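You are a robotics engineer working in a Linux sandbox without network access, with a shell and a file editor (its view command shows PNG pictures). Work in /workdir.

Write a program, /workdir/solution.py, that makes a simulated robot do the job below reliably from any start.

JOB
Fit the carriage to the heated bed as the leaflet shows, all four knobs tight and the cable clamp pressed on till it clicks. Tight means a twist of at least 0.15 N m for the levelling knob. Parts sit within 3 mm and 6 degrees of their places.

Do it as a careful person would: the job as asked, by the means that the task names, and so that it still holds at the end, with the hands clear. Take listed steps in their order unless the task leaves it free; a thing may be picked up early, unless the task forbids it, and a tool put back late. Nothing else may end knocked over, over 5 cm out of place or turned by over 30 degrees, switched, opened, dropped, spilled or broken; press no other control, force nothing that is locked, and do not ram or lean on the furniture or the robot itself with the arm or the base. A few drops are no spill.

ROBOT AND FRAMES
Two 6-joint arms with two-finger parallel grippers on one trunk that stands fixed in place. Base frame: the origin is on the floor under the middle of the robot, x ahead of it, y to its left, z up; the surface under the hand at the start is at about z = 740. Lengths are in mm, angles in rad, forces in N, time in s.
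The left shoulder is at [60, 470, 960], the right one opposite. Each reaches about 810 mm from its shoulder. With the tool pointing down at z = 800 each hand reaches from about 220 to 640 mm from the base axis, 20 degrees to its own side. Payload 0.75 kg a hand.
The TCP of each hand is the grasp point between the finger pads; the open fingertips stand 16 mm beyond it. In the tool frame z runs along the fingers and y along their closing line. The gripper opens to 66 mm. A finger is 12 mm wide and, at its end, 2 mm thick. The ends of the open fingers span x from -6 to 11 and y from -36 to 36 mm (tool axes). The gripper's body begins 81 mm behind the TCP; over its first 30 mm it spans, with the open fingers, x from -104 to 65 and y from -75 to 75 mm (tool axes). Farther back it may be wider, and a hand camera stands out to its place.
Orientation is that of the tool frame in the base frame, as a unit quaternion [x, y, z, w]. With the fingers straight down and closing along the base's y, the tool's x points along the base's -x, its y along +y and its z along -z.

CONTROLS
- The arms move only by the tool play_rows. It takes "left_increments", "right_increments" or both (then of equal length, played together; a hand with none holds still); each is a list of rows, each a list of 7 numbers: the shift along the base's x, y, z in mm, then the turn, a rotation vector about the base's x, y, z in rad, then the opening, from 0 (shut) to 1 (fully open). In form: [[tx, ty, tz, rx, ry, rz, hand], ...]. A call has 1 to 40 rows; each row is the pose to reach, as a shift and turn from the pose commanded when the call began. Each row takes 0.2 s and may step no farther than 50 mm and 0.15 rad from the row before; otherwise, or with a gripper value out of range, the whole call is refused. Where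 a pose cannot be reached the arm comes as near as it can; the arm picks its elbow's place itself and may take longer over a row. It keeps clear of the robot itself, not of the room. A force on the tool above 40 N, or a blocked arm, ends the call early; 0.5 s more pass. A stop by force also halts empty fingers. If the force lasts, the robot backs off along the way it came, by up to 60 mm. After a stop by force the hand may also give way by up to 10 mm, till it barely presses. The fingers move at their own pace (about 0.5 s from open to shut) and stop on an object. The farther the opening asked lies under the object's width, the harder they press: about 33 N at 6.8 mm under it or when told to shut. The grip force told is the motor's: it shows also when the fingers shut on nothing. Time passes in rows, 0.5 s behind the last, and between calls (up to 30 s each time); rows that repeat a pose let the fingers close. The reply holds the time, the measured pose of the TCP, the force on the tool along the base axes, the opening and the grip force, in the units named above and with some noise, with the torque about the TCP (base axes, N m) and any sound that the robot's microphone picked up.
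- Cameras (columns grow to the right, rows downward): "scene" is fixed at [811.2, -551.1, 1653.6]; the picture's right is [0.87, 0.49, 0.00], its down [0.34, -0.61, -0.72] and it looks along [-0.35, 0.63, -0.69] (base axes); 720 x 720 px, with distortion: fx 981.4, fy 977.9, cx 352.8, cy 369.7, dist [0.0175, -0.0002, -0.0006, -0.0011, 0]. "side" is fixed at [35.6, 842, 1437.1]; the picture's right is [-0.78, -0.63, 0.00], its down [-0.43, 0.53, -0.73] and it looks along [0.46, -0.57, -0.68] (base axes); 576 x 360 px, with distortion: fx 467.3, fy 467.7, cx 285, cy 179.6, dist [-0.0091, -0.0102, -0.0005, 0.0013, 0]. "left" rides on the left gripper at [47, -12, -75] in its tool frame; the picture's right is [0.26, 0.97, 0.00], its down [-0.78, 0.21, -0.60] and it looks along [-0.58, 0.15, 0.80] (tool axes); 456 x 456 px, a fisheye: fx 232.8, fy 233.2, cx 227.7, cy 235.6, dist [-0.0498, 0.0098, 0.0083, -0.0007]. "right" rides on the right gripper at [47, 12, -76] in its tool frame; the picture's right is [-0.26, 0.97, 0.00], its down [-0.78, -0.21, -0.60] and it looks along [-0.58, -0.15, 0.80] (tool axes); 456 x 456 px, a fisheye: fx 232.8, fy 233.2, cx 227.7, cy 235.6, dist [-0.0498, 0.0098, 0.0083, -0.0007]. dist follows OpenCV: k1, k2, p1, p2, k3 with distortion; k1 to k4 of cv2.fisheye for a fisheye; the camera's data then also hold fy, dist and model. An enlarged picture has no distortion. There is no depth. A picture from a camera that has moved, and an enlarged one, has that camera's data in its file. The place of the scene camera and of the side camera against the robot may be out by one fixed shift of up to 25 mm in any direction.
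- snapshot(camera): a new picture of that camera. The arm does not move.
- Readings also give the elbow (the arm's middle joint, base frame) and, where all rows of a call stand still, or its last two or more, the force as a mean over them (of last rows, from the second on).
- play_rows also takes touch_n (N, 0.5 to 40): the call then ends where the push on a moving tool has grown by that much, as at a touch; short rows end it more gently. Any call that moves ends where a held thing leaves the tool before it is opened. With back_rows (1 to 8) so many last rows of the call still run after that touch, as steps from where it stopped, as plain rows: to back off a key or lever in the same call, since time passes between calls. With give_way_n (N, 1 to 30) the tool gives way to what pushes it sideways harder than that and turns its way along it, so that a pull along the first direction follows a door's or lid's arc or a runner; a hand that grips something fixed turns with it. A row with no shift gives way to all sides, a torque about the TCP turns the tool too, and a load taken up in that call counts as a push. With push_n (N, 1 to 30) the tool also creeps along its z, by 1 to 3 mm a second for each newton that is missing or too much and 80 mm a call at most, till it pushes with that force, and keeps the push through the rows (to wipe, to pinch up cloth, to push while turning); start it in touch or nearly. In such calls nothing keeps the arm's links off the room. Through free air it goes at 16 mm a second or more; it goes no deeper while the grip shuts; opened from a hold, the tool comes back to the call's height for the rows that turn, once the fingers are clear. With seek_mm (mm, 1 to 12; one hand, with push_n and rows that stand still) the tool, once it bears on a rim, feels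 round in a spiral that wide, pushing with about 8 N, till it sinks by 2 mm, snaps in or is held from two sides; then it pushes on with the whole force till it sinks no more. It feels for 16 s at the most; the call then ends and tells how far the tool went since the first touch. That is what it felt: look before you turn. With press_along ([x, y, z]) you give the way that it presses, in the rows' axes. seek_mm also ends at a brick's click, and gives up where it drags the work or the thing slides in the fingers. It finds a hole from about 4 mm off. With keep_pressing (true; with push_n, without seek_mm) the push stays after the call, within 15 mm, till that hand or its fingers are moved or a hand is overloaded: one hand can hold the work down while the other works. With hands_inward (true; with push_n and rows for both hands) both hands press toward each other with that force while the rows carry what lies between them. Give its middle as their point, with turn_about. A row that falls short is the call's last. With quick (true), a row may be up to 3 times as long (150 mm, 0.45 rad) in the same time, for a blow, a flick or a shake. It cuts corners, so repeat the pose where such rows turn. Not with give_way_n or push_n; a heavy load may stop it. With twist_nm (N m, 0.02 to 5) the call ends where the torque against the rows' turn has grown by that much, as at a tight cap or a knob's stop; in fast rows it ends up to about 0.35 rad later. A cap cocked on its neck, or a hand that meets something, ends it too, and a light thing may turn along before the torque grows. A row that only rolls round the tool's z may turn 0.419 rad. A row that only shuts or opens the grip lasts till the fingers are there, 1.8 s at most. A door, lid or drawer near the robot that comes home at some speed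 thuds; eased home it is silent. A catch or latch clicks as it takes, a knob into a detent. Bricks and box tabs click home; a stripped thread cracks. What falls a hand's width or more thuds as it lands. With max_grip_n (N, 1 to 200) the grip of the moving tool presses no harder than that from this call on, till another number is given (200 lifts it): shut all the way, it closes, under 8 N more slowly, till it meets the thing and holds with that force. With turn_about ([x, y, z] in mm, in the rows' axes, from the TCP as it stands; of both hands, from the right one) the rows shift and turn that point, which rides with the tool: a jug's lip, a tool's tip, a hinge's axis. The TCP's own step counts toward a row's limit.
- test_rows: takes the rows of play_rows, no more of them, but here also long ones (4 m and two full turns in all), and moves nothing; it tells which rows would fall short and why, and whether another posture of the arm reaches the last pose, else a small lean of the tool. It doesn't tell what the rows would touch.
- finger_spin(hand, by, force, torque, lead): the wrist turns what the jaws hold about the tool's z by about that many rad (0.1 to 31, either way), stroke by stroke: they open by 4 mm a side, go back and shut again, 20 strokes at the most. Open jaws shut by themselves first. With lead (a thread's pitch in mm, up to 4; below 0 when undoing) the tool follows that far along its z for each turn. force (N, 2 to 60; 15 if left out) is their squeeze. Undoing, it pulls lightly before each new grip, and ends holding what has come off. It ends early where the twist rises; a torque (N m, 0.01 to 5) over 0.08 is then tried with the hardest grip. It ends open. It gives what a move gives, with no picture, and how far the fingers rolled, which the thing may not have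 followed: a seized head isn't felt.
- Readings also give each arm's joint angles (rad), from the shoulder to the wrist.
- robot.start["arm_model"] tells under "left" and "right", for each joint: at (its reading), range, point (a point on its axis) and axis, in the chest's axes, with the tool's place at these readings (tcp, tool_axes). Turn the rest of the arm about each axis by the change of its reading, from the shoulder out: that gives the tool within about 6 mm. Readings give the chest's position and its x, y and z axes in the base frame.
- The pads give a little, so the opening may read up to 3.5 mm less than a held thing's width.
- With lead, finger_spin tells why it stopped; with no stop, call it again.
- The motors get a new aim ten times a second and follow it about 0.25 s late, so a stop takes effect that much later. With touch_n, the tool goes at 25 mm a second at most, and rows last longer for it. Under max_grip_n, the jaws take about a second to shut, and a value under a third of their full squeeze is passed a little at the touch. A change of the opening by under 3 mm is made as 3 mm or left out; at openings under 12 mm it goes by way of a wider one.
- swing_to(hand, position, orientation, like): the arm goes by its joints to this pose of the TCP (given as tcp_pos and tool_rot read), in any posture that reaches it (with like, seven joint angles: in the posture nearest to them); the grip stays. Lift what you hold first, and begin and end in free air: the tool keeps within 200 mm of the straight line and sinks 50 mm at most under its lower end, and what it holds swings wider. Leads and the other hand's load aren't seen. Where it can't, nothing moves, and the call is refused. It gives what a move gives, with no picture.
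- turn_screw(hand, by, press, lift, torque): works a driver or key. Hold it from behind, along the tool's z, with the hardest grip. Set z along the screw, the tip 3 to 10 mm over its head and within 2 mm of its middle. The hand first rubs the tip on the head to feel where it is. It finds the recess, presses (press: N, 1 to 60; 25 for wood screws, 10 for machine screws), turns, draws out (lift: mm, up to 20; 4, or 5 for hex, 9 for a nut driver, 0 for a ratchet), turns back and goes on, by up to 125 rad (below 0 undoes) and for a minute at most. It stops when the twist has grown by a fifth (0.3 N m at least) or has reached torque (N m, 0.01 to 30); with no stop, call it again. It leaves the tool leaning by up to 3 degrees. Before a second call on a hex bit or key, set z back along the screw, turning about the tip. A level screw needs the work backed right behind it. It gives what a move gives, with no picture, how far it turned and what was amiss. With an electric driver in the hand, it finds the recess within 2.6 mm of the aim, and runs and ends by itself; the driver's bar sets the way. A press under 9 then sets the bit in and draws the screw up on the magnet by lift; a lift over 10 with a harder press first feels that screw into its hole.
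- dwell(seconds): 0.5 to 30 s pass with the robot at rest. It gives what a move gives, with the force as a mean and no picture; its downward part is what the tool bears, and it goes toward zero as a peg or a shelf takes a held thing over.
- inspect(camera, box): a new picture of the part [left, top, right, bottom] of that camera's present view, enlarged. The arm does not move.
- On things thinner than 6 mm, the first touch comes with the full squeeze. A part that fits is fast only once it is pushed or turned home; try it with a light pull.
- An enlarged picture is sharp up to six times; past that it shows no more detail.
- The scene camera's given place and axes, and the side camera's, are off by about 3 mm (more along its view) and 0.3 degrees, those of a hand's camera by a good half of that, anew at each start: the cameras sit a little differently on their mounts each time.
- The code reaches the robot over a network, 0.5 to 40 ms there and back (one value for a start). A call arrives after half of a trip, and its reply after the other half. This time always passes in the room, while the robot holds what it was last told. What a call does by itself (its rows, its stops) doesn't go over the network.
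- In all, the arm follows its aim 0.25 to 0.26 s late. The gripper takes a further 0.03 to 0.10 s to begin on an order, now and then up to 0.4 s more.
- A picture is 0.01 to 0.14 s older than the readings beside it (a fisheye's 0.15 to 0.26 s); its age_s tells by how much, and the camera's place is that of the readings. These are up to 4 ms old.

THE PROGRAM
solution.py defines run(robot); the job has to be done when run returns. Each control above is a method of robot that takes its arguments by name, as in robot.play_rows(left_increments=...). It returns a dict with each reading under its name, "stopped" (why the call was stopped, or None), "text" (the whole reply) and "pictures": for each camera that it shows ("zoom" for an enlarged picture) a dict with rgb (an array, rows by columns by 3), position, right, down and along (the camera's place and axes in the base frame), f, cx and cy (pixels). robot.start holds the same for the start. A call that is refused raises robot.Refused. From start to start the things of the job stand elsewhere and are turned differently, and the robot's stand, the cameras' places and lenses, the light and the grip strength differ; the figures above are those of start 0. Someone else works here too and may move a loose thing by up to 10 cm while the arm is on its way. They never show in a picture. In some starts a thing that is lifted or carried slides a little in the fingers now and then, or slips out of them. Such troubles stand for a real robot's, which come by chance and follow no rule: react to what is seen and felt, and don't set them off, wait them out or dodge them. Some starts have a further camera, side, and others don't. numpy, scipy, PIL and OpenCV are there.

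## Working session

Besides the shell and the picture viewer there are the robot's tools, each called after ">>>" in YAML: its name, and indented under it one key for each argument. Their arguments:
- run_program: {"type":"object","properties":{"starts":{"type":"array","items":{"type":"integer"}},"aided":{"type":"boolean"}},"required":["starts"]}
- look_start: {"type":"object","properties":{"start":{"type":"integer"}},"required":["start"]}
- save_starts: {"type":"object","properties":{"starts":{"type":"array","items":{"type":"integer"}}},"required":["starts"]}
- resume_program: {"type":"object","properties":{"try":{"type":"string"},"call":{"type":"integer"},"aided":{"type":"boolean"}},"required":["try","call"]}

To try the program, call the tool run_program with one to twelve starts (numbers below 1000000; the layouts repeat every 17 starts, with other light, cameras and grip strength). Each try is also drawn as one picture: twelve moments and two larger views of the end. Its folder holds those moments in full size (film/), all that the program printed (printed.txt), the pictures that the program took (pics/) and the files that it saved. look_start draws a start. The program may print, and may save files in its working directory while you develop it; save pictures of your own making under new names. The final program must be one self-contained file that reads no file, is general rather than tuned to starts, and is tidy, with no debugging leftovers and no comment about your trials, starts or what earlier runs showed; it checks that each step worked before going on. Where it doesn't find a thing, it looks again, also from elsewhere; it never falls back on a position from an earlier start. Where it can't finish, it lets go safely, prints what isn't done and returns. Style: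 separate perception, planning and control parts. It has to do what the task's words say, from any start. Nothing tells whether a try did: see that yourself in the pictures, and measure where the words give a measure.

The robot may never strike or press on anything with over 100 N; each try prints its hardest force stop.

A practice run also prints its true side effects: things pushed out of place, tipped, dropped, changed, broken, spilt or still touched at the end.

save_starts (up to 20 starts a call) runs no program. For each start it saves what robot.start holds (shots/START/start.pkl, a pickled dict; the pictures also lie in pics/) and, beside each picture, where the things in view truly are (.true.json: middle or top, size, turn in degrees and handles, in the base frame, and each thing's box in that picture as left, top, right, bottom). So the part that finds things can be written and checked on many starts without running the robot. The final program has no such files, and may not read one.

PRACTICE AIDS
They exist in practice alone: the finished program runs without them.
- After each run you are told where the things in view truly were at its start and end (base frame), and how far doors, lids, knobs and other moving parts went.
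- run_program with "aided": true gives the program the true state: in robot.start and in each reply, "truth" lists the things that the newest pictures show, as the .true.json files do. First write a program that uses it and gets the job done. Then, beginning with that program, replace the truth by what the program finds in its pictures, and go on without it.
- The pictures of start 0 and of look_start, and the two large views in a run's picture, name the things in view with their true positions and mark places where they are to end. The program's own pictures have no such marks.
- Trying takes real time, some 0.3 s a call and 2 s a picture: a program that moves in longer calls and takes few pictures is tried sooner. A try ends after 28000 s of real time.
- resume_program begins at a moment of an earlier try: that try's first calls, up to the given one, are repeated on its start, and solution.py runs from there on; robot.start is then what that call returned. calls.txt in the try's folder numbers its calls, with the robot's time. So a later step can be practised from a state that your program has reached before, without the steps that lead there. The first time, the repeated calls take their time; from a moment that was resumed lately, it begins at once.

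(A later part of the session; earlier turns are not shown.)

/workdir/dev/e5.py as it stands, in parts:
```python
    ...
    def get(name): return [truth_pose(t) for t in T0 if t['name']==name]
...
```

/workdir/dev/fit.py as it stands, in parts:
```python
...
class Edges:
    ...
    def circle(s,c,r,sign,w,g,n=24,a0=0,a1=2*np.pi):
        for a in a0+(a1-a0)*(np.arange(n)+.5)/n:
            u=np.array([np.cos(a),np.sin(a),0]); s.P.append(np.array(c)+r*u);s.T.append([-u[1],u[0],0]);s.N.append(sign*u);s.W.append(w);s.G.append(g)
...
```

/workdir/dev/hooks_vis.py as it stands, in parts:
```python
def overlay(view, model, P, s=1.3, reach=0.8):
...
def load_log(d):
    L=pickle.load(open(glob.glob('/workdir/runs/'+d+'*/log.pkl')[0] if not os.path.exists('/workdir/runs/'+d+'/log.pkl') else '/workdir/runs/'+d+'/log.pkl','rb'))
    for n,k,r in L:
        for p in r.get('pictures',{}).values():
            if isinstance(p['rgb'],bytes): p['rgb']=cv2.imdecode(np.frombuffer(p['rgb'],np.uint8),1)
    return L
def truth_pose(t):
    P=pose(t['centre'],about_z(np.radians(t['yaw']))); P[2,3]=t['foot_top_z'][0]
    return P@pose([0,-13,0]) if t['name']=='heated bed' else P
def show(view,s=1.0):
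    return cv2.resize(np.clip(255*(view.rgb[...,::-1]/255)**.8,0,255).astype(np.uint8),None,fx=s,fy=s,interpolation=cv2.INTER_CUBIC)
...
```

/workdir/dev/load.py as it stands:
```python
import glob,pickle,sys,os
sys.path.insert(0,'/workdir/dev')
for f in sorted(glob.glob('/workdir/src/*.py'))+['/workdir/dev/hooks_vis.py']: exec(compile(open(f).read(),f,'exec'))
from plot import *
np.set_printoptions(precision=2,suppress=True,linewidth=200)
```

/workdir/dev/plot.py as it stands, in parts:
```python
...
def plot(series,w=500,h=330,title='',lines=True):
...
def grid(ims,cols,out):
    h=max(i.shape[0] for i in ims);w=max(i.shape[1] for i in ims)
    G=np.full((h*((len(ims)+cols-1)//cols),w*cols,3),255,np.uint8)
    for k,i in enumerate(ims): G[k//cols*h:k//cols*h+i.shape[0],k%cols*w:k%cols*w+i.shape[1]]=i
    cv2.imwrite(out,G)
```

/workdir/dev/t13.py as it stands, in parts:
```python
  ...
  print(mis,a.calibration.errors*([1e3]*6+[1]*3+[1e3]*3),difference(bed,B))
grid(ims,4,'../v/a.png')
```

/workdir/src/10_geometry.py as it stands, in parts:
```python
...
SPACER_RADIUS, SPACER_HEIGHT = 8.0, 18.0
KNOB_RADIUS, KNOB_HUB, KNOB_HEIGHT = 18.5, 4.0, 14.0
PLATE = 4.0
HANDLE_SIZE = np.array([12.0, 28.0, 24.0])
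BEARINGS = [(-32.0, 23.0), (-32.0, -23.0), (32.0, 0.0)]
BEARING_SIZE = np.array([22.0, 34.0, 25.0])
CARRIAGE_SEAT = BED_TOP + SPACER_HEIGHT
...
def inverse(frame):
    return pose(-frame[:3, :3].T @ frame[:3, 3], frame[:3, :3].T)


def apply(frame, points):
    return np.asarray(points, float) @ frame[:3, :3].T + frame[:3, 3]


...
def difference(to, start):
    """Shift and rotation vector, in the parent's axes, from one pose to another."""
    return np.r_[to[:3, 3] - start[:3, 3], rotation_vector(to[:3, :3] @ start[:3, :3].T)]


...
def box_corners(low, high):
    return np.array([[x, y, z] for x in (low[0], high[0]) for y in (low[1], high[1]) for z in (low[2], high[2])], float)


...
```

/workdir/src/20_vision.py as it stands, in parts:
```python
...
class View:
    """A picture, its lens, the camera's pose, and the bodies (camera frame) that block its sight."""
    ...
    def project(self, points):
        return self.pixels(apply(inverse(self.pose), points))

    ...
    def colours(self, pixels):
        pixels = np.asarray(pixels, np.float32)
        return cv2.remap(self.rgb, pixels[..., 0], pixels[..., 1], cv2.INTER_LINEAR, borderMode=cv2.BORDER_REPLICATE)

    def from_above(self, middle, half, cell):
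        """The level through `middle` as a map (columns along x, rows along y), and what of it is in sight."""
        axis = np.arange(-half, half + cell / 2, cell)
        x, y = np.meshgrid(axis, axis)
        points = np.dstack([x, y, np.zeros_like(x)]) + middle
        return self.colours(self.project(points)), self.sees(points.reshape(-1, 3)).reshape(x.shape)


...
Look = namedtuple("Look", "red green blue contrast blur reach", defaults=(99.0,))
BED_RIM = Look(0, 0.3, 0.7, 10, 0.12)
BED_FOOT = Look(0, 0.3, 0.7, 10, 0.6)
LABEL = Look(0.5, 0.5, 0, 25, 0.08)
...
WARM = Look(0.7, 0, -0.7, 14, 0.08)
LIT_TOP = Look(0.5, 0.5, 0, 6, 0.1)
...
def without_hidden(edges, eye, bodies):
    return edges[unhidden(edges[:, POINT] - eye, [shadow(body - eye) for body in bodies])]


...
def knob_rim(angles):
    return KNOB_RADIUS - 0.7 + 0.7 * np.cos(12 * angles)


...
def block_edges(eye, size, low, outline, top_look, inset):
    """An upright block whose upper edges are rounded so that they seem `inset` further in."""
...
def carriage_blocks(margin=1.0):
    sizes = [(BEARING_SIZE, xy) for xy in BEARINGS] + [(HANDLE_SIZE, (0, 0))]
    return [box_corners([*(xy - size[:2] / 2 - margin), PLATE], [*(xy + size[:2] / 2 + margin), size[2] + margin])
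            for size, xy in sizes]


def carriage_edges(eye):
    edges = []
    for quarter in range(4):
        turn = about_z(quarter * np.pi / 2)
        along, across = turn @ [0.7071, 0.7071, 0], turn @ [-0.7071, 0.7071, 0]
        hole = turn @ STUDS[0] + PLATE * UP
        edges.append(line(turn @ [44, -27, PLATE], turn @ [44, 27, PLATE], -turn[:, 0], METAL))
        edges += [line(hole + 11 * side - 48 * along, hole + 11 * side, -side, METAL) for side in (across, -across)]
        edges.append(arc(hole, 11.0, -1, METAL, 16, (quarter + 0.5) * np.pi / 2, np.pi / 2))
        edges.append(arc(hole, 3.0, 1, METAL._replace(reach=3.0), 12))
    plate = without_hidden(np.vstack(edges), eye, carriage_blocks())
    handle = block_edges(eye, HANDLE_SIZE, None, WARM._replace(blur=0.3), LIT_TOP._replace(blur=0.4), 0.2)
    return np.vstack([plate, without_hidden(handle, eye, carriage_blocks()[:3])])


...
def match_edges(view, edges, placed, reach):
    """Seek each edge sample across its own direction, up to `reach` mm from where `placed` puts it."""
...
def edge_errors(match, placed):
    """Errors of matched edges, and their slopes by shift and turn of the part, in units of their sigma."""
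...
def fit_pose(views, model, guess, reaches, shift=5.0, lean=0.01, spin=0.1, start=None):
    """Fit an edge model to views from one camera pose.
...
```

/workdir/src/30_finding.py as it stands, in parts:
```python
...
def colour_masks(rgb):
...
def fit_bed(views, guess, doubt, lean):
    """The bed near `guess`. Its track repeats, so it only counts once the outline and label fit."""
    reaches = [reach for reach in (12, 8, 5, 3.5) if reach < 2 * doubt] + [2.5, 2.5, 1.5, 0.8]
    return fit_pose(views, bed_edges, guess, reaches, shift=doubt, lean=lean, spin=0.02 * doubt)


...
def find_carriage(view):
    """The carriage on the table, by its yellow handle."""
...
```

View /workdir/v/a.png

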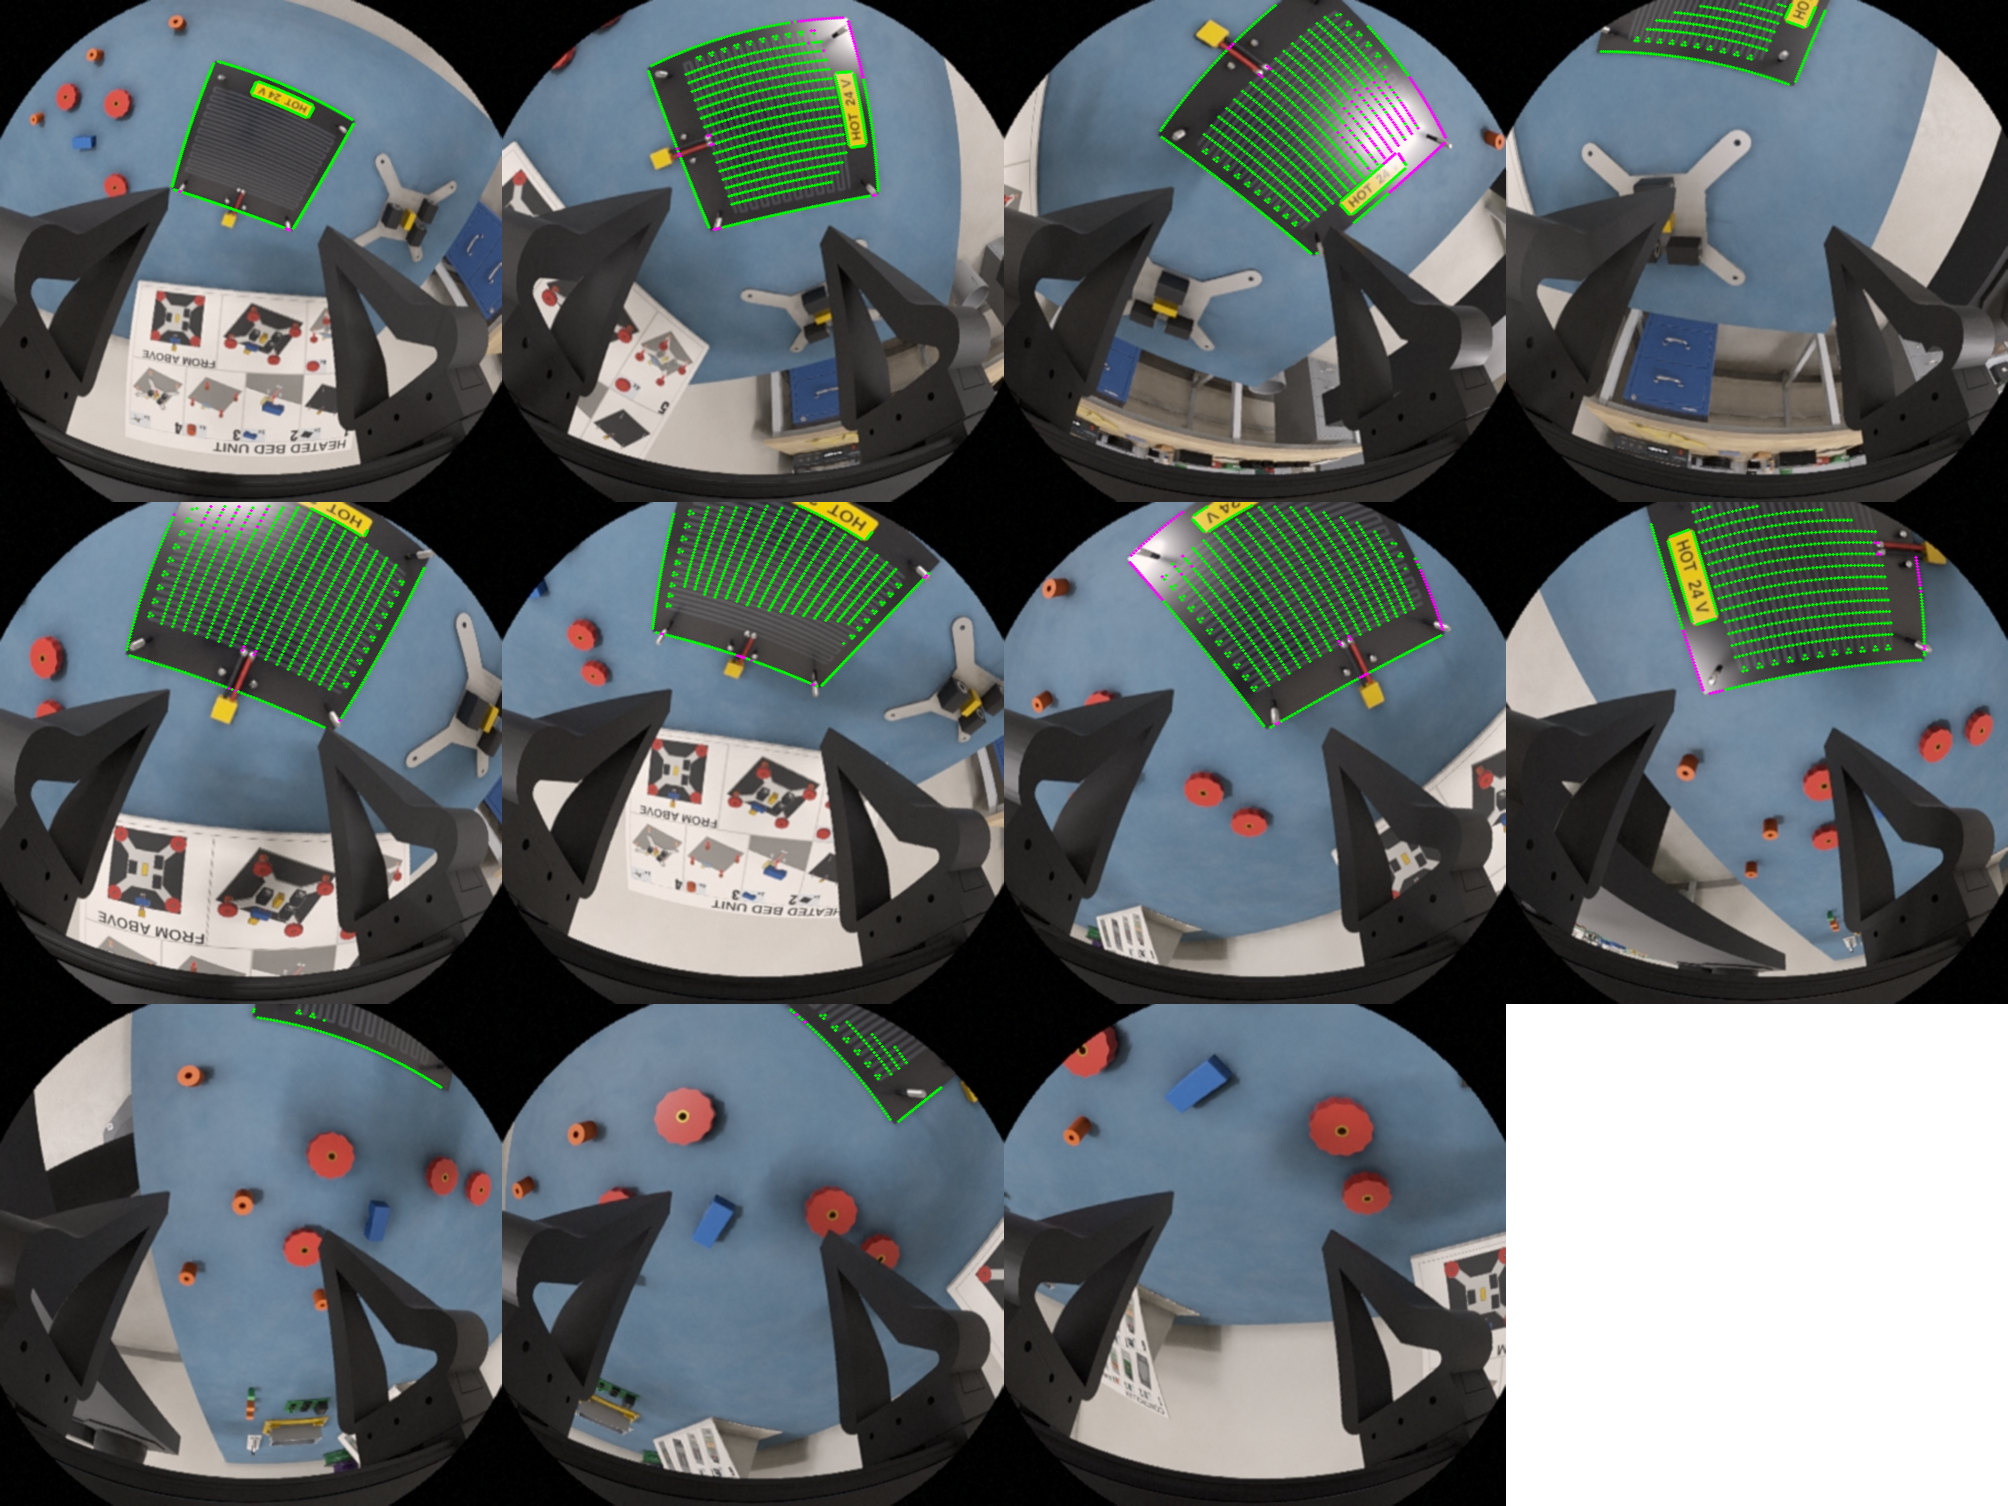

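```bash
cd /workdir/dev && cat >> hooks_vis.py <<'E'
def shots(run):
    L=load_log(run); out=[]; pics=[]
    for n,k,r in L:
        if n in('snapshot','inspect'): pics.append(list(r['pictures'].values())[0])
        if n=='note' and 'views' in r:
            V=[]
            for p,(P,sh) in zip(pics[-len(r['views']):],r['views']):
                v=View(p,P); v.shadows=sh; V.append(v)
            out.append((r.get('tag',k),r.get('P'),V,r))
    return out
E
python3 - <<'E'
from load import *
ims=[]
for tag,P,V,r in shots('009_start16'):
    im=show(V[1],.85); cv2.putText(im,'%d %s'%(len(ims),tag),(5,20),0,.6,(255,255,255),2); ims.append(im)
grid(ims,5,'../v/a.png')
E
```

```text
(no output)
```

View /workdir/v/a.png

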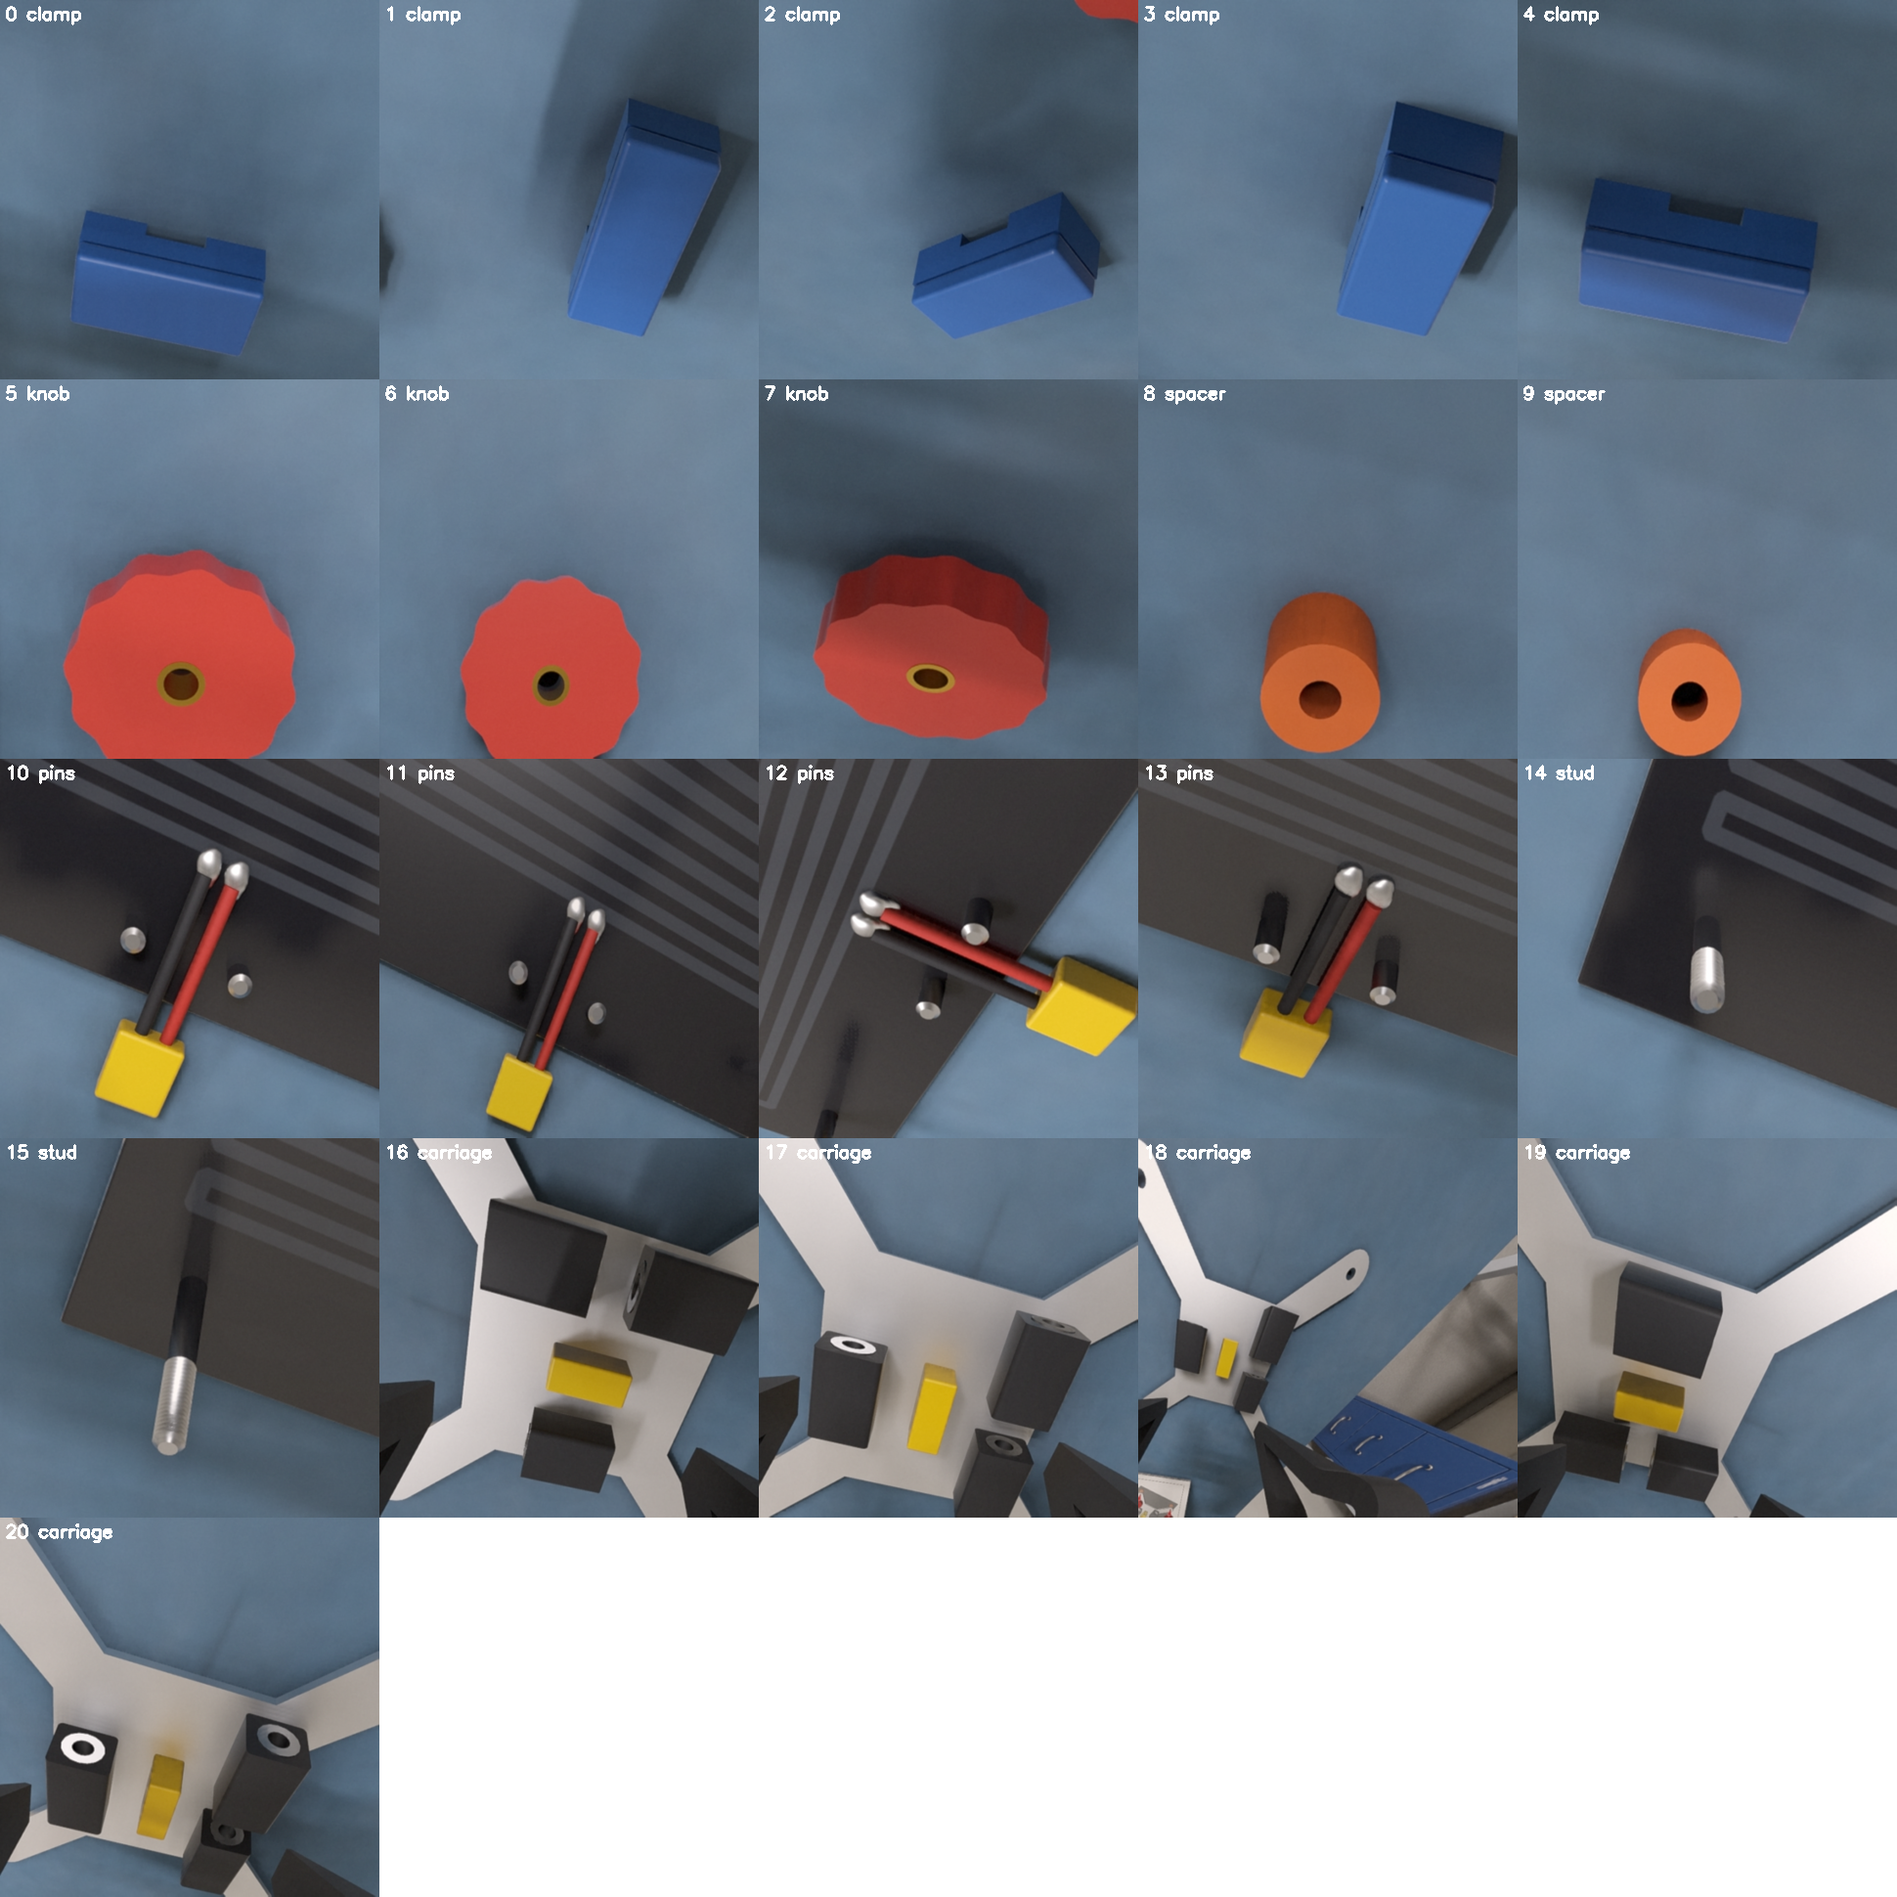

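```bash
cd /workdir && python3 - <<'E'
import re
s=open('src/20_vision.py').read()
s=s.replace('BED_RIM = Look(0, 0.3, 0.7, 10, 0.12)','BED_RIM = Look(-0.7, 0, 1, 10, 0.12)').replace('BED_FOOT = Look(0, 0.3, 0.7, 10, 0.6)','BED_FOOT = BED_RIM._replace(blur=0.6)')
open('src/20_vision.py','w').write(s)
E
cd dev && cat > t14.py <<'E'
from load import *
from scipy.optimize import minimize
ims=[]; H=[]; rays=[[],[]]
for run in('009_start16','009_start4'):
  L=load_log(run); cal=[k for n,t,k in L if n=='note' and t=='cal'][0]
  B=[truth_pose(t) for t in L[0][2]['truth'] if t['name']=='heated bed'][0]; fix=cal['bed']@inverse(B)
  for tag,P,V,r in shots(run):
    if tag=='carriage':
        f=find_carriage(V[0]); f=fit_pose(V,carriage_edges,f.pose,[2,1,.6],lean=.05); print('carriage %.2f %d'%(f.share,f.count),difference(f.pose,fix@P)*[1,1,1,57,57,57])
        H.append((V[1],f.pose,colour_masks(V[1].rgb).yellow))
    if tag=='pins':
        f=fit_bed([V[0]],cal['bed'],4,.03); f=fit_pose(V,bed_edges,f.pose,[1.5,.8,.5],lean=.03); print('bed %.2f %d'%(f.share,f.count),difference(f.pose,cal['bed'])*[1,1,1,57,57,57])
        v=V[1]; v.pose=inverse(f.pose)@v.pose; row=[]
        for s in(-1,1):
            im,_=v.from_above([12*s,78,11],6,.06); im=np.clip(im[...,::-1],0,255).astype(np.uint8).copy(); cv2.circle(im,(100,100),25,(0,255,0)); cv2.drawMarker(im,(100,100),(0,0,255)); row.append(im)
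        ims.append(np.vstack(row))
grid(ims,8,'../v/a.png')
def cost(x):
    e=0
    for v,P,m in H:
        u=v.project(apply(P,box_corners([-x[0]/2,-x[1]/2,4],[x[0]/2,x[1]/2,x[2]]))); im=np.zeros(m.shape,np.uint8)
        cv2.fillConvexPoly(im,cv2.convexHull((u*16).astype(np.int32)),255,cv2.LINE_AA,4); e+=np.abs(im/255-m).sum()/m.sum()
    return e
r=minimize(cost,[11,27,21],method='Nelder-Mead'); print(r.x,r.fun/len(H))
ims=[]
for v,P,m in H:
    im=show(v,.85)
    for hull in [box_corners([-r.x[0]/2,-r.x[1]/2,4],[r.x[0]/2,r.x[1]/2,r.x[2]])]+carriage_blocks(0)[:3]:
        for u in v.project(apply(P,hull)): cv2.circle(im,tuple(np.int32(u*.85+.5)),2,(0,255,0),-1)
    ims.append(im)
grid(ims,5,'../v/b.png')
E
python3 t14.py
```

```text
bed 0.95 833 [-0.57  0.06  0.07  0.16 -0.15  0.04]
bed 0.74 552 [-0.23  0.02  0.15 -0.17 -0.48  0.11]
bed 0.90 781 [-0.26 -0.8   0.59 -0.11 -0.17  0.  ]
bed 0.92 853 [-0.21 -0.35  0.69 -0.05 -0.05  0.04]
carriage 0.88 506 [-2.7   0.65  0.35 -0.59 -0.54  0.5 ]
carriage 0.87 481 [-0.36  0.48  2.43  0.48 -0.5   0.46]
carriage 0.97 541 [-1.89  0.55  1.58  0.05 -0.48  0.39]
carriage 0.81 424 [-2.18 -0.1   1.42  0.05 -0.34  0.39]
carriage 0.91 476 [-2.21  0.37  1.47  0.12 -0.45  0.39]
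bed 0.92 770 [-1.66  0.5  -0.33  0.16 -0.08  0.05]
bed 0.68 471 [-1.22  1.03 -0.96  0.13 -0.68  0.03]
bed 0.74 705 [-1.22  1.4  -1.22  0.07 -0.12 -0.12]
bed 0.90 792 [-1.09 -1.2   0.37 -0.16 -0.06 -0.08]
carriage 0.91 471 [-0.95  2.59  0.87 -0.29 -0.3  -0.55]
carriage 0.89 473 [-2.11  1.51  1.05  0.32 -0.49 -0.56]
carriage 0.93 482 [-1.38  1.65  1.4   0.59 -0.47 -0.53]
carriage 0.84 460 [-1.   -0.59  1.1   0.17 -0.46 -0.62]
carriage 0.87 449 [-2.08  1.2   0.97  0.34 -0.41 -0.66]
[ 9.95 26.38 23.37] 0.13659652696684335
```

View /workdir/v/a.png

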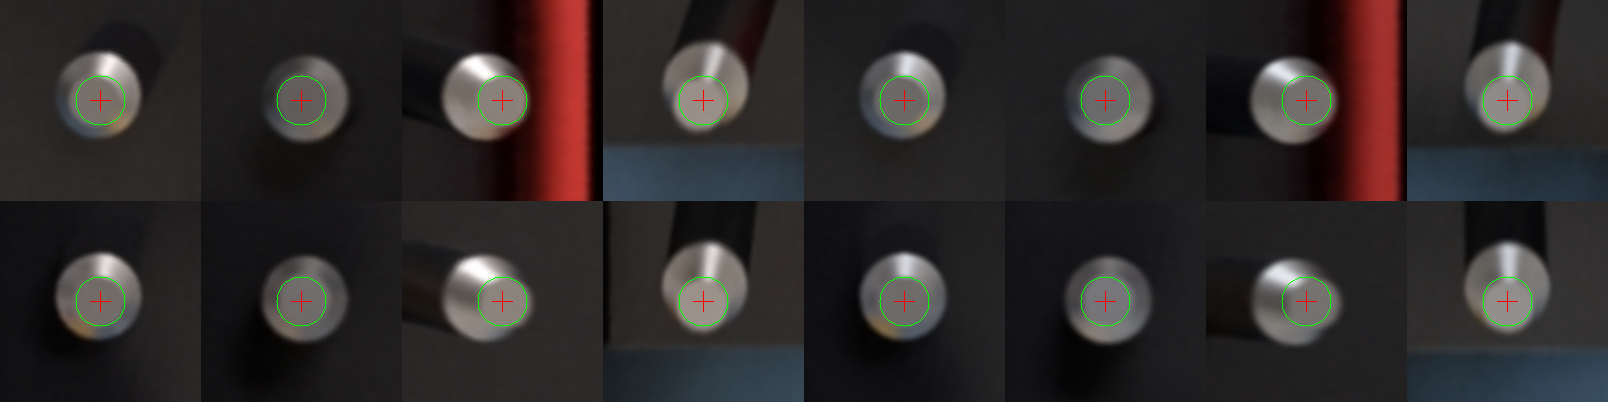

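View /workdir/v/b.png

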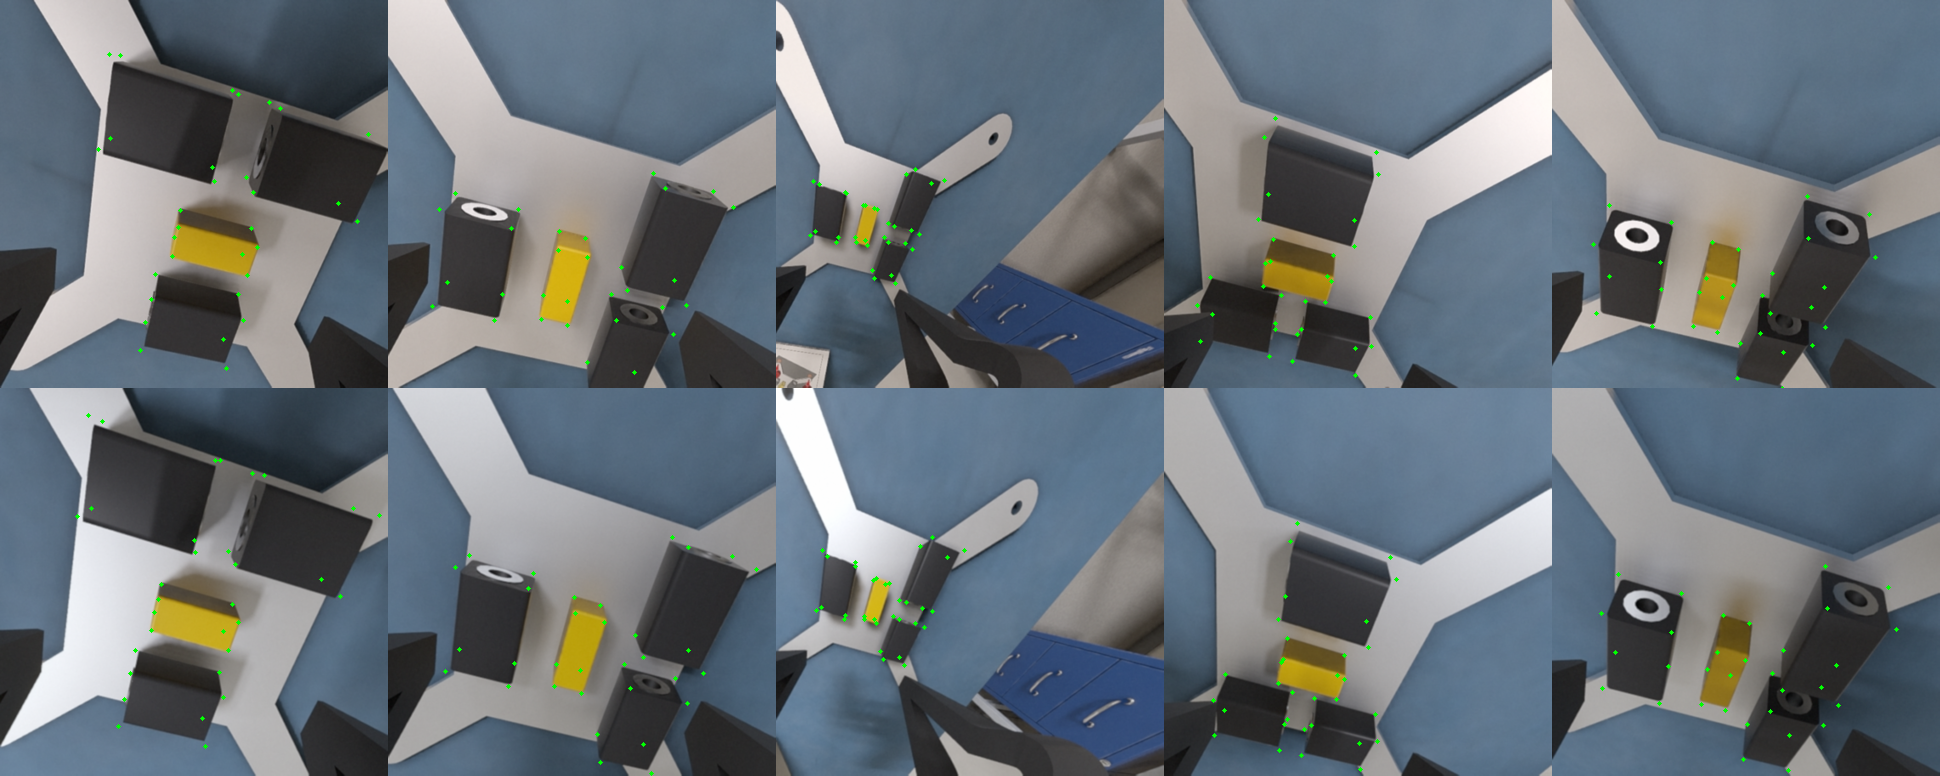

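```bash
cd /workdir/dev && cat > t15.py <<'E'
from load import *
ims=[]; ser=[]
for run in('009_start16','009_start4'):
  L=load_log(run); cal=[k for n,t,k in L if n=='note' and t=='cal'][0]
  B=[truth_pose(t) for t in L[0][2]['truth'] if t['name']=='heated bed'][0]; fix=cal['bed']@inverse(B)
  for tag,P,V,r in shots(run):
    if tag=='knob':
        v=V[1]; f=fit_pose([v],knob_edges,fix@P,[6,4,2,1,.6],lean=.002,spin=.05); print('%.2f %d'%(f.share,f.count),difference(f.pose,fix@P)*[1,1,1,57,57,57])
        ims.append(overlay(v,knob_edges,f.pose,.9))
        a=np.radians(np.arange(0,360,1.5)); rr=np.arange(15,21,.02)
        pts=np.stack([np.cos(a)[:,None]*rr,np.sin(a)[:,None]*rr,14+0*a[:,None]*rr],-1); c=v.colours(v.project(apply(f.pose,pts))); w=c[...,0]-c[...,2]*.3
        g=w[:,:-10]-w[:,10:]; ser.append(plot([(np.degrees(a),rr[5:-5][g.argmax(1)])],410,400))
grid(ims+ser,6,'../v/a.png')
E
python3 t15.py
```

```text
0.92 158 [-1.75 -1.05  6.44 -0.01 -0.09  0.6 ]
0.80 147 [-0.3  -0.53  6.15  0.04 -0.07  0.63]
0.81 172 [-5.03 -1.87  4.66 -0.08 -0.04  0.61]
0.94 199 [-2.83 -2.69  7.36  0.01 -0.09 -0.53]
1.00 116 [-2.68 -1.19  6.29 -0.   -0.   -0.58]
0.67 143 [-6.59 -3.51  5.58 -0.04 -0.03 -0.28]
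```

View /workdir/v/a.png

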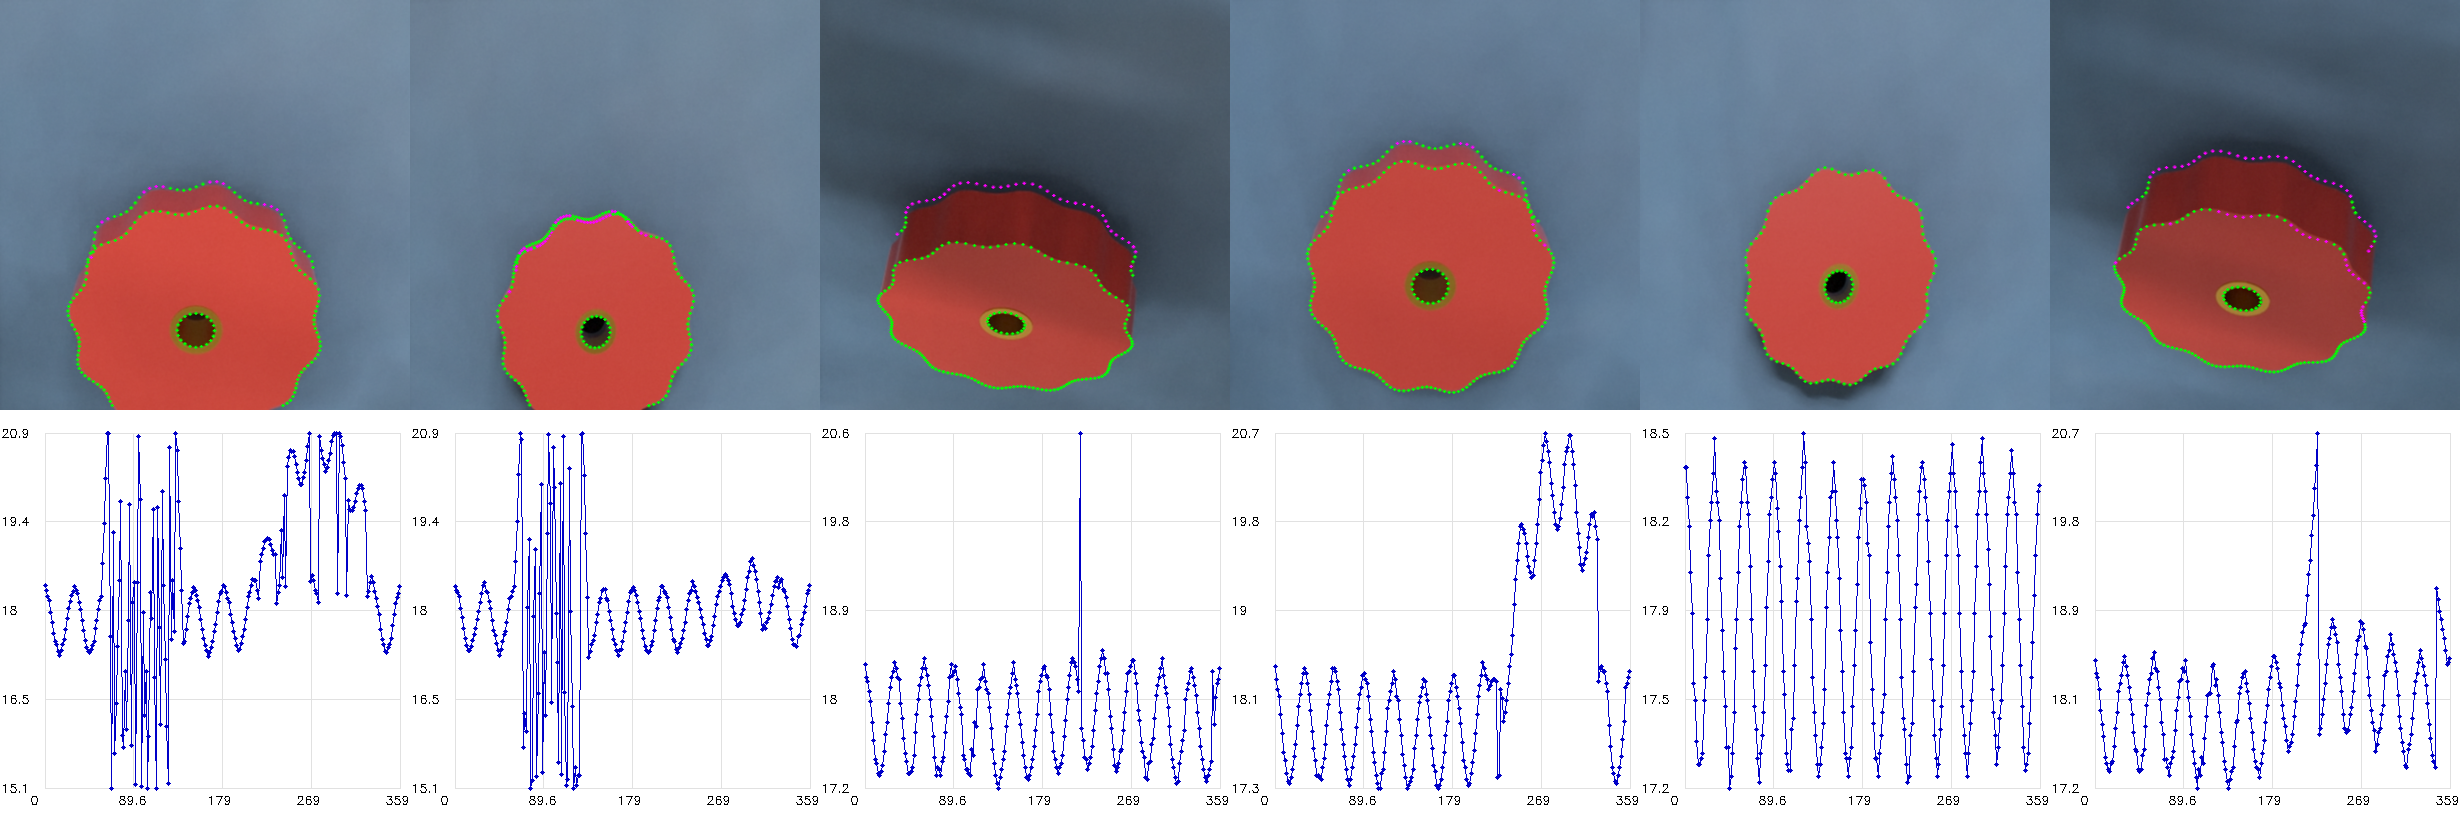

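```bash
cd /workdir && python3 - <<'E'
s=open('src/20_vision.py').read()
s=s.replace('KNOB_RADIUS - 0.7 + 0.7 * np.cos(12 * angles)','KNOB_RADIUS + 0.6 * np.cos(12 * angles)')
s=s.replace('''    plate = without_hidden(np.vstack(edges), eye, carriage_blocks())
    handle = block_edges(eye, HANDLE_SIZE, None, WARM._replace(blur=0.3), LIT_TOP._replace(blur=0.4), 0.2)
    return np.vstack([plate, without_hidden(handle, eye, carriage_blocks()[:3])])
''','''    return without_hidden(np.vstack(edges), eye, carriage_blocks())
''')
open('src/20_vision.py','w').write(s)
s=open('src/10_geometry.py').read()
s=s.replace('KNOB_HUB, KNOB_HEIGHT = 18.5, 4.0, 14.0','KNOB_HUB, KNOB_HEIGHT = 18.5, 5.0, 14.0').replace('[12.0, 28.0, 24.0]','[10.0, 26.0, 24.0]').replace('[22.0, 34.0, 25.0]','[20.0, 32.0, 25.0]').replace('[(-32.0, 23.0), (-32.0, -23.0), (32.0, 0.0)]','[(-31.0, 22.0), (-31.0, -22.0), (31.0, 0.0)]')
open('src/10_geometry.py','w').write(s)
E
cd dev && cat > t16.py <<'E'
from load import *
ims=[]; ser=[]
def groups(v,model,P):
    placed=inverse(v.pose)@P; E=model(inverse(placed)[:3,3]); m=match_edges(v,E,placed,1.0); e,_=edge_errors(m,placed); e=e*m.sigmas/m.scales
    return m.points[m.found],e[m.found]
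for run in('009_start16','009_start4'):
  L=load_log(run); cal=[k for n,t,k in L if n=='note' and t=='cal'][0]
  B=[truth_pose(t) for t in L[0][2]['truth'] if t['name']=='heated bed'][0]; fix=cal['bed']@inverse(B)
  for tag,P,V,r in shots(run):
    model=dict(knob=knob_edges,spacer=spacer_edges,clamp=clamp_edges).get(tag)
    if model:
        v=V[1]; f=fit_pose([v],model,fix@P,[6,4,2,1,.6],lean=.002,spin=.05); p,e=groups(v,model,f.pose)
        key=[(round(q[2]),int(np.hypot(*q[:2])>5)) for q in p] if tag!='clamp' else [(0 if q[2]<.5 else 14 if q[2]>13 else 7,'x' if abs(q[0])>17 else 'y') for q in p]
        print(tag,'%.2f %d'%(f.share,f.count),difference(f.pose,fix@P)*[1,1,1,57,57,57],{k:round(float(np.median([x for x,kk in zip(e,key) if kk==k])),2) for k in sorted(set(key))} if tag!='spacer' else '')
        ims.append(overlay(v,model,f.pose,.85))
grid(ims,5,'../v/a.png')
E
python3 t16.py
```

```text
clamp 1.00 108 [ 0.41 -1.34  2.21  0.01 -0.05  0.83] {(0, 'y'): 0.08, (7, 'x'): -0.0, (14, 'x'): -0.09, (14, 'y'): -0.09}
clamp 0.98 116 [ 0.16 -0.52  0.87 -0.02 -0.02  0.73] {(0, 'x'): 0.01, (0, 'y'): 0.02, (7, 'x'): -0.01, (14, 'x'): -0.19, (14, 'y'): -0.03}
clamp 0.89 105 [ 0.46 -1.11  2.66 -0.04 -0.06  0.91] {(0, 'x'): 0.06, (0, 'y'): 0.07, (7, 'x'): -0.01, (14, 'x'): -0.22, (14, 'y'): -0.22}
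clamp 0.90 106 [ 0.1  -0.59  1.43 -0.04 -0.06  0.8 ] {(0, 'x'): -0.03, (0, 'y'): 0.05, (7, 'x'): -0.06, (14, 'x'): -0.34, (14, 'y'): -0.03}
clamp 0.97 105 [-0.18 -1.49  1.8  -0.   -0.07  0.89] {(0, 'y'): 0.06, (7, 'x'): 0.02, (14, 'x'): -0.02, (14, 'y'): -0.31}
knob 1.00 173 [ 0.29 -0.59  2.01 -0.04 -0.04  0.66] {(5, 1): 0.01, (14, 0): 0.14, (14, 1): -0.01}
knob 0.87 160 [ 0.45 -0.05  1.43  0.04 -0.08  0.61] {(5, 1): 0.15, (14, 0): 0.13, (14, 1): -0.04}
knob 0.98 207 [-0.01 -1.36  1.25 -0.17 -0.07  0.5 ] {(5, 1): -0.03, (14, 0): 0.12, (14, 1): 0.01}
spacer 1.00 104 [-0.41 -1.73  0.99 -0.08 -0.05  0.  ] 
spacer 1.00 101 [-0.42 -0.88  0.95 -0.03 -0.06  0.  ] 
clamp 1.00 108 [-3.11 -2.13  3.76 -0.01 -0.03  0.58] {(0, 'y'): 0.06, (7, 'x'): -0.01, (14, 'x'): -0.11, (14, 'y'): -0.02}
clamp 0.95 97 [-1.13  0.98  3.91  0.   -0.01 -0.1 ] {(0, 'x'): 0.08, (7, 'x'): -0.0, (14, 'x'): -0.07, (14, 'y'): -0.14}
clamp 0.84 99 [-3.3  -1.64  4.63 -0.04 -0.08  0.48] {(0, 'x'): -0.05, (0, 'y'): 0.15, (7, 'x'): -0.02, (14, 'x'): -0.44, (14, 'y'): -0.14}
clamp 0.83 85 [-2.73  2.52  2.75 -0.04 -0.01  0.02] {(7, 'x'): 0.04, (14, 'x'): -0.14, (14, 'y'): 0.02}
clamp 0.92 91 [-4.03 -2.31  2.95 -0.01 -0.06  0.82] {(0, 'x'): 6.28, (0, 'y'): 0.1, (7, 'x'): -0.07, (14, 'x'): -0.15, (14, 'y'): -0.19}
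knob 0.99 210 [-1.06 -2.28  2.97 -0.03 -0.09 -0.55] {(5, 1): 0.02, (14, 0): 0.14, (14, 1): -0.01}
knob 1.00 116 [-2.22 -0.67  1.45 -0.01 -0.01 -0.6 ] {(14, 0): 0.09, (14, 1): -0.0}
knob 0.98 208 [-3.03 -3.1   2.76 -0.26 -0.11 -0.63] {(5, 1): -0.02, (14, 0): 0.08, (14, 1): 0.0}
spacer 1.00 104 [-2.39 -1.18  2.15 -0.09 -0.06  0.  ] 
spacer 1.00 104 [-1.63 -0.58  1.68 -0.   -0.08  0.  ] 
```

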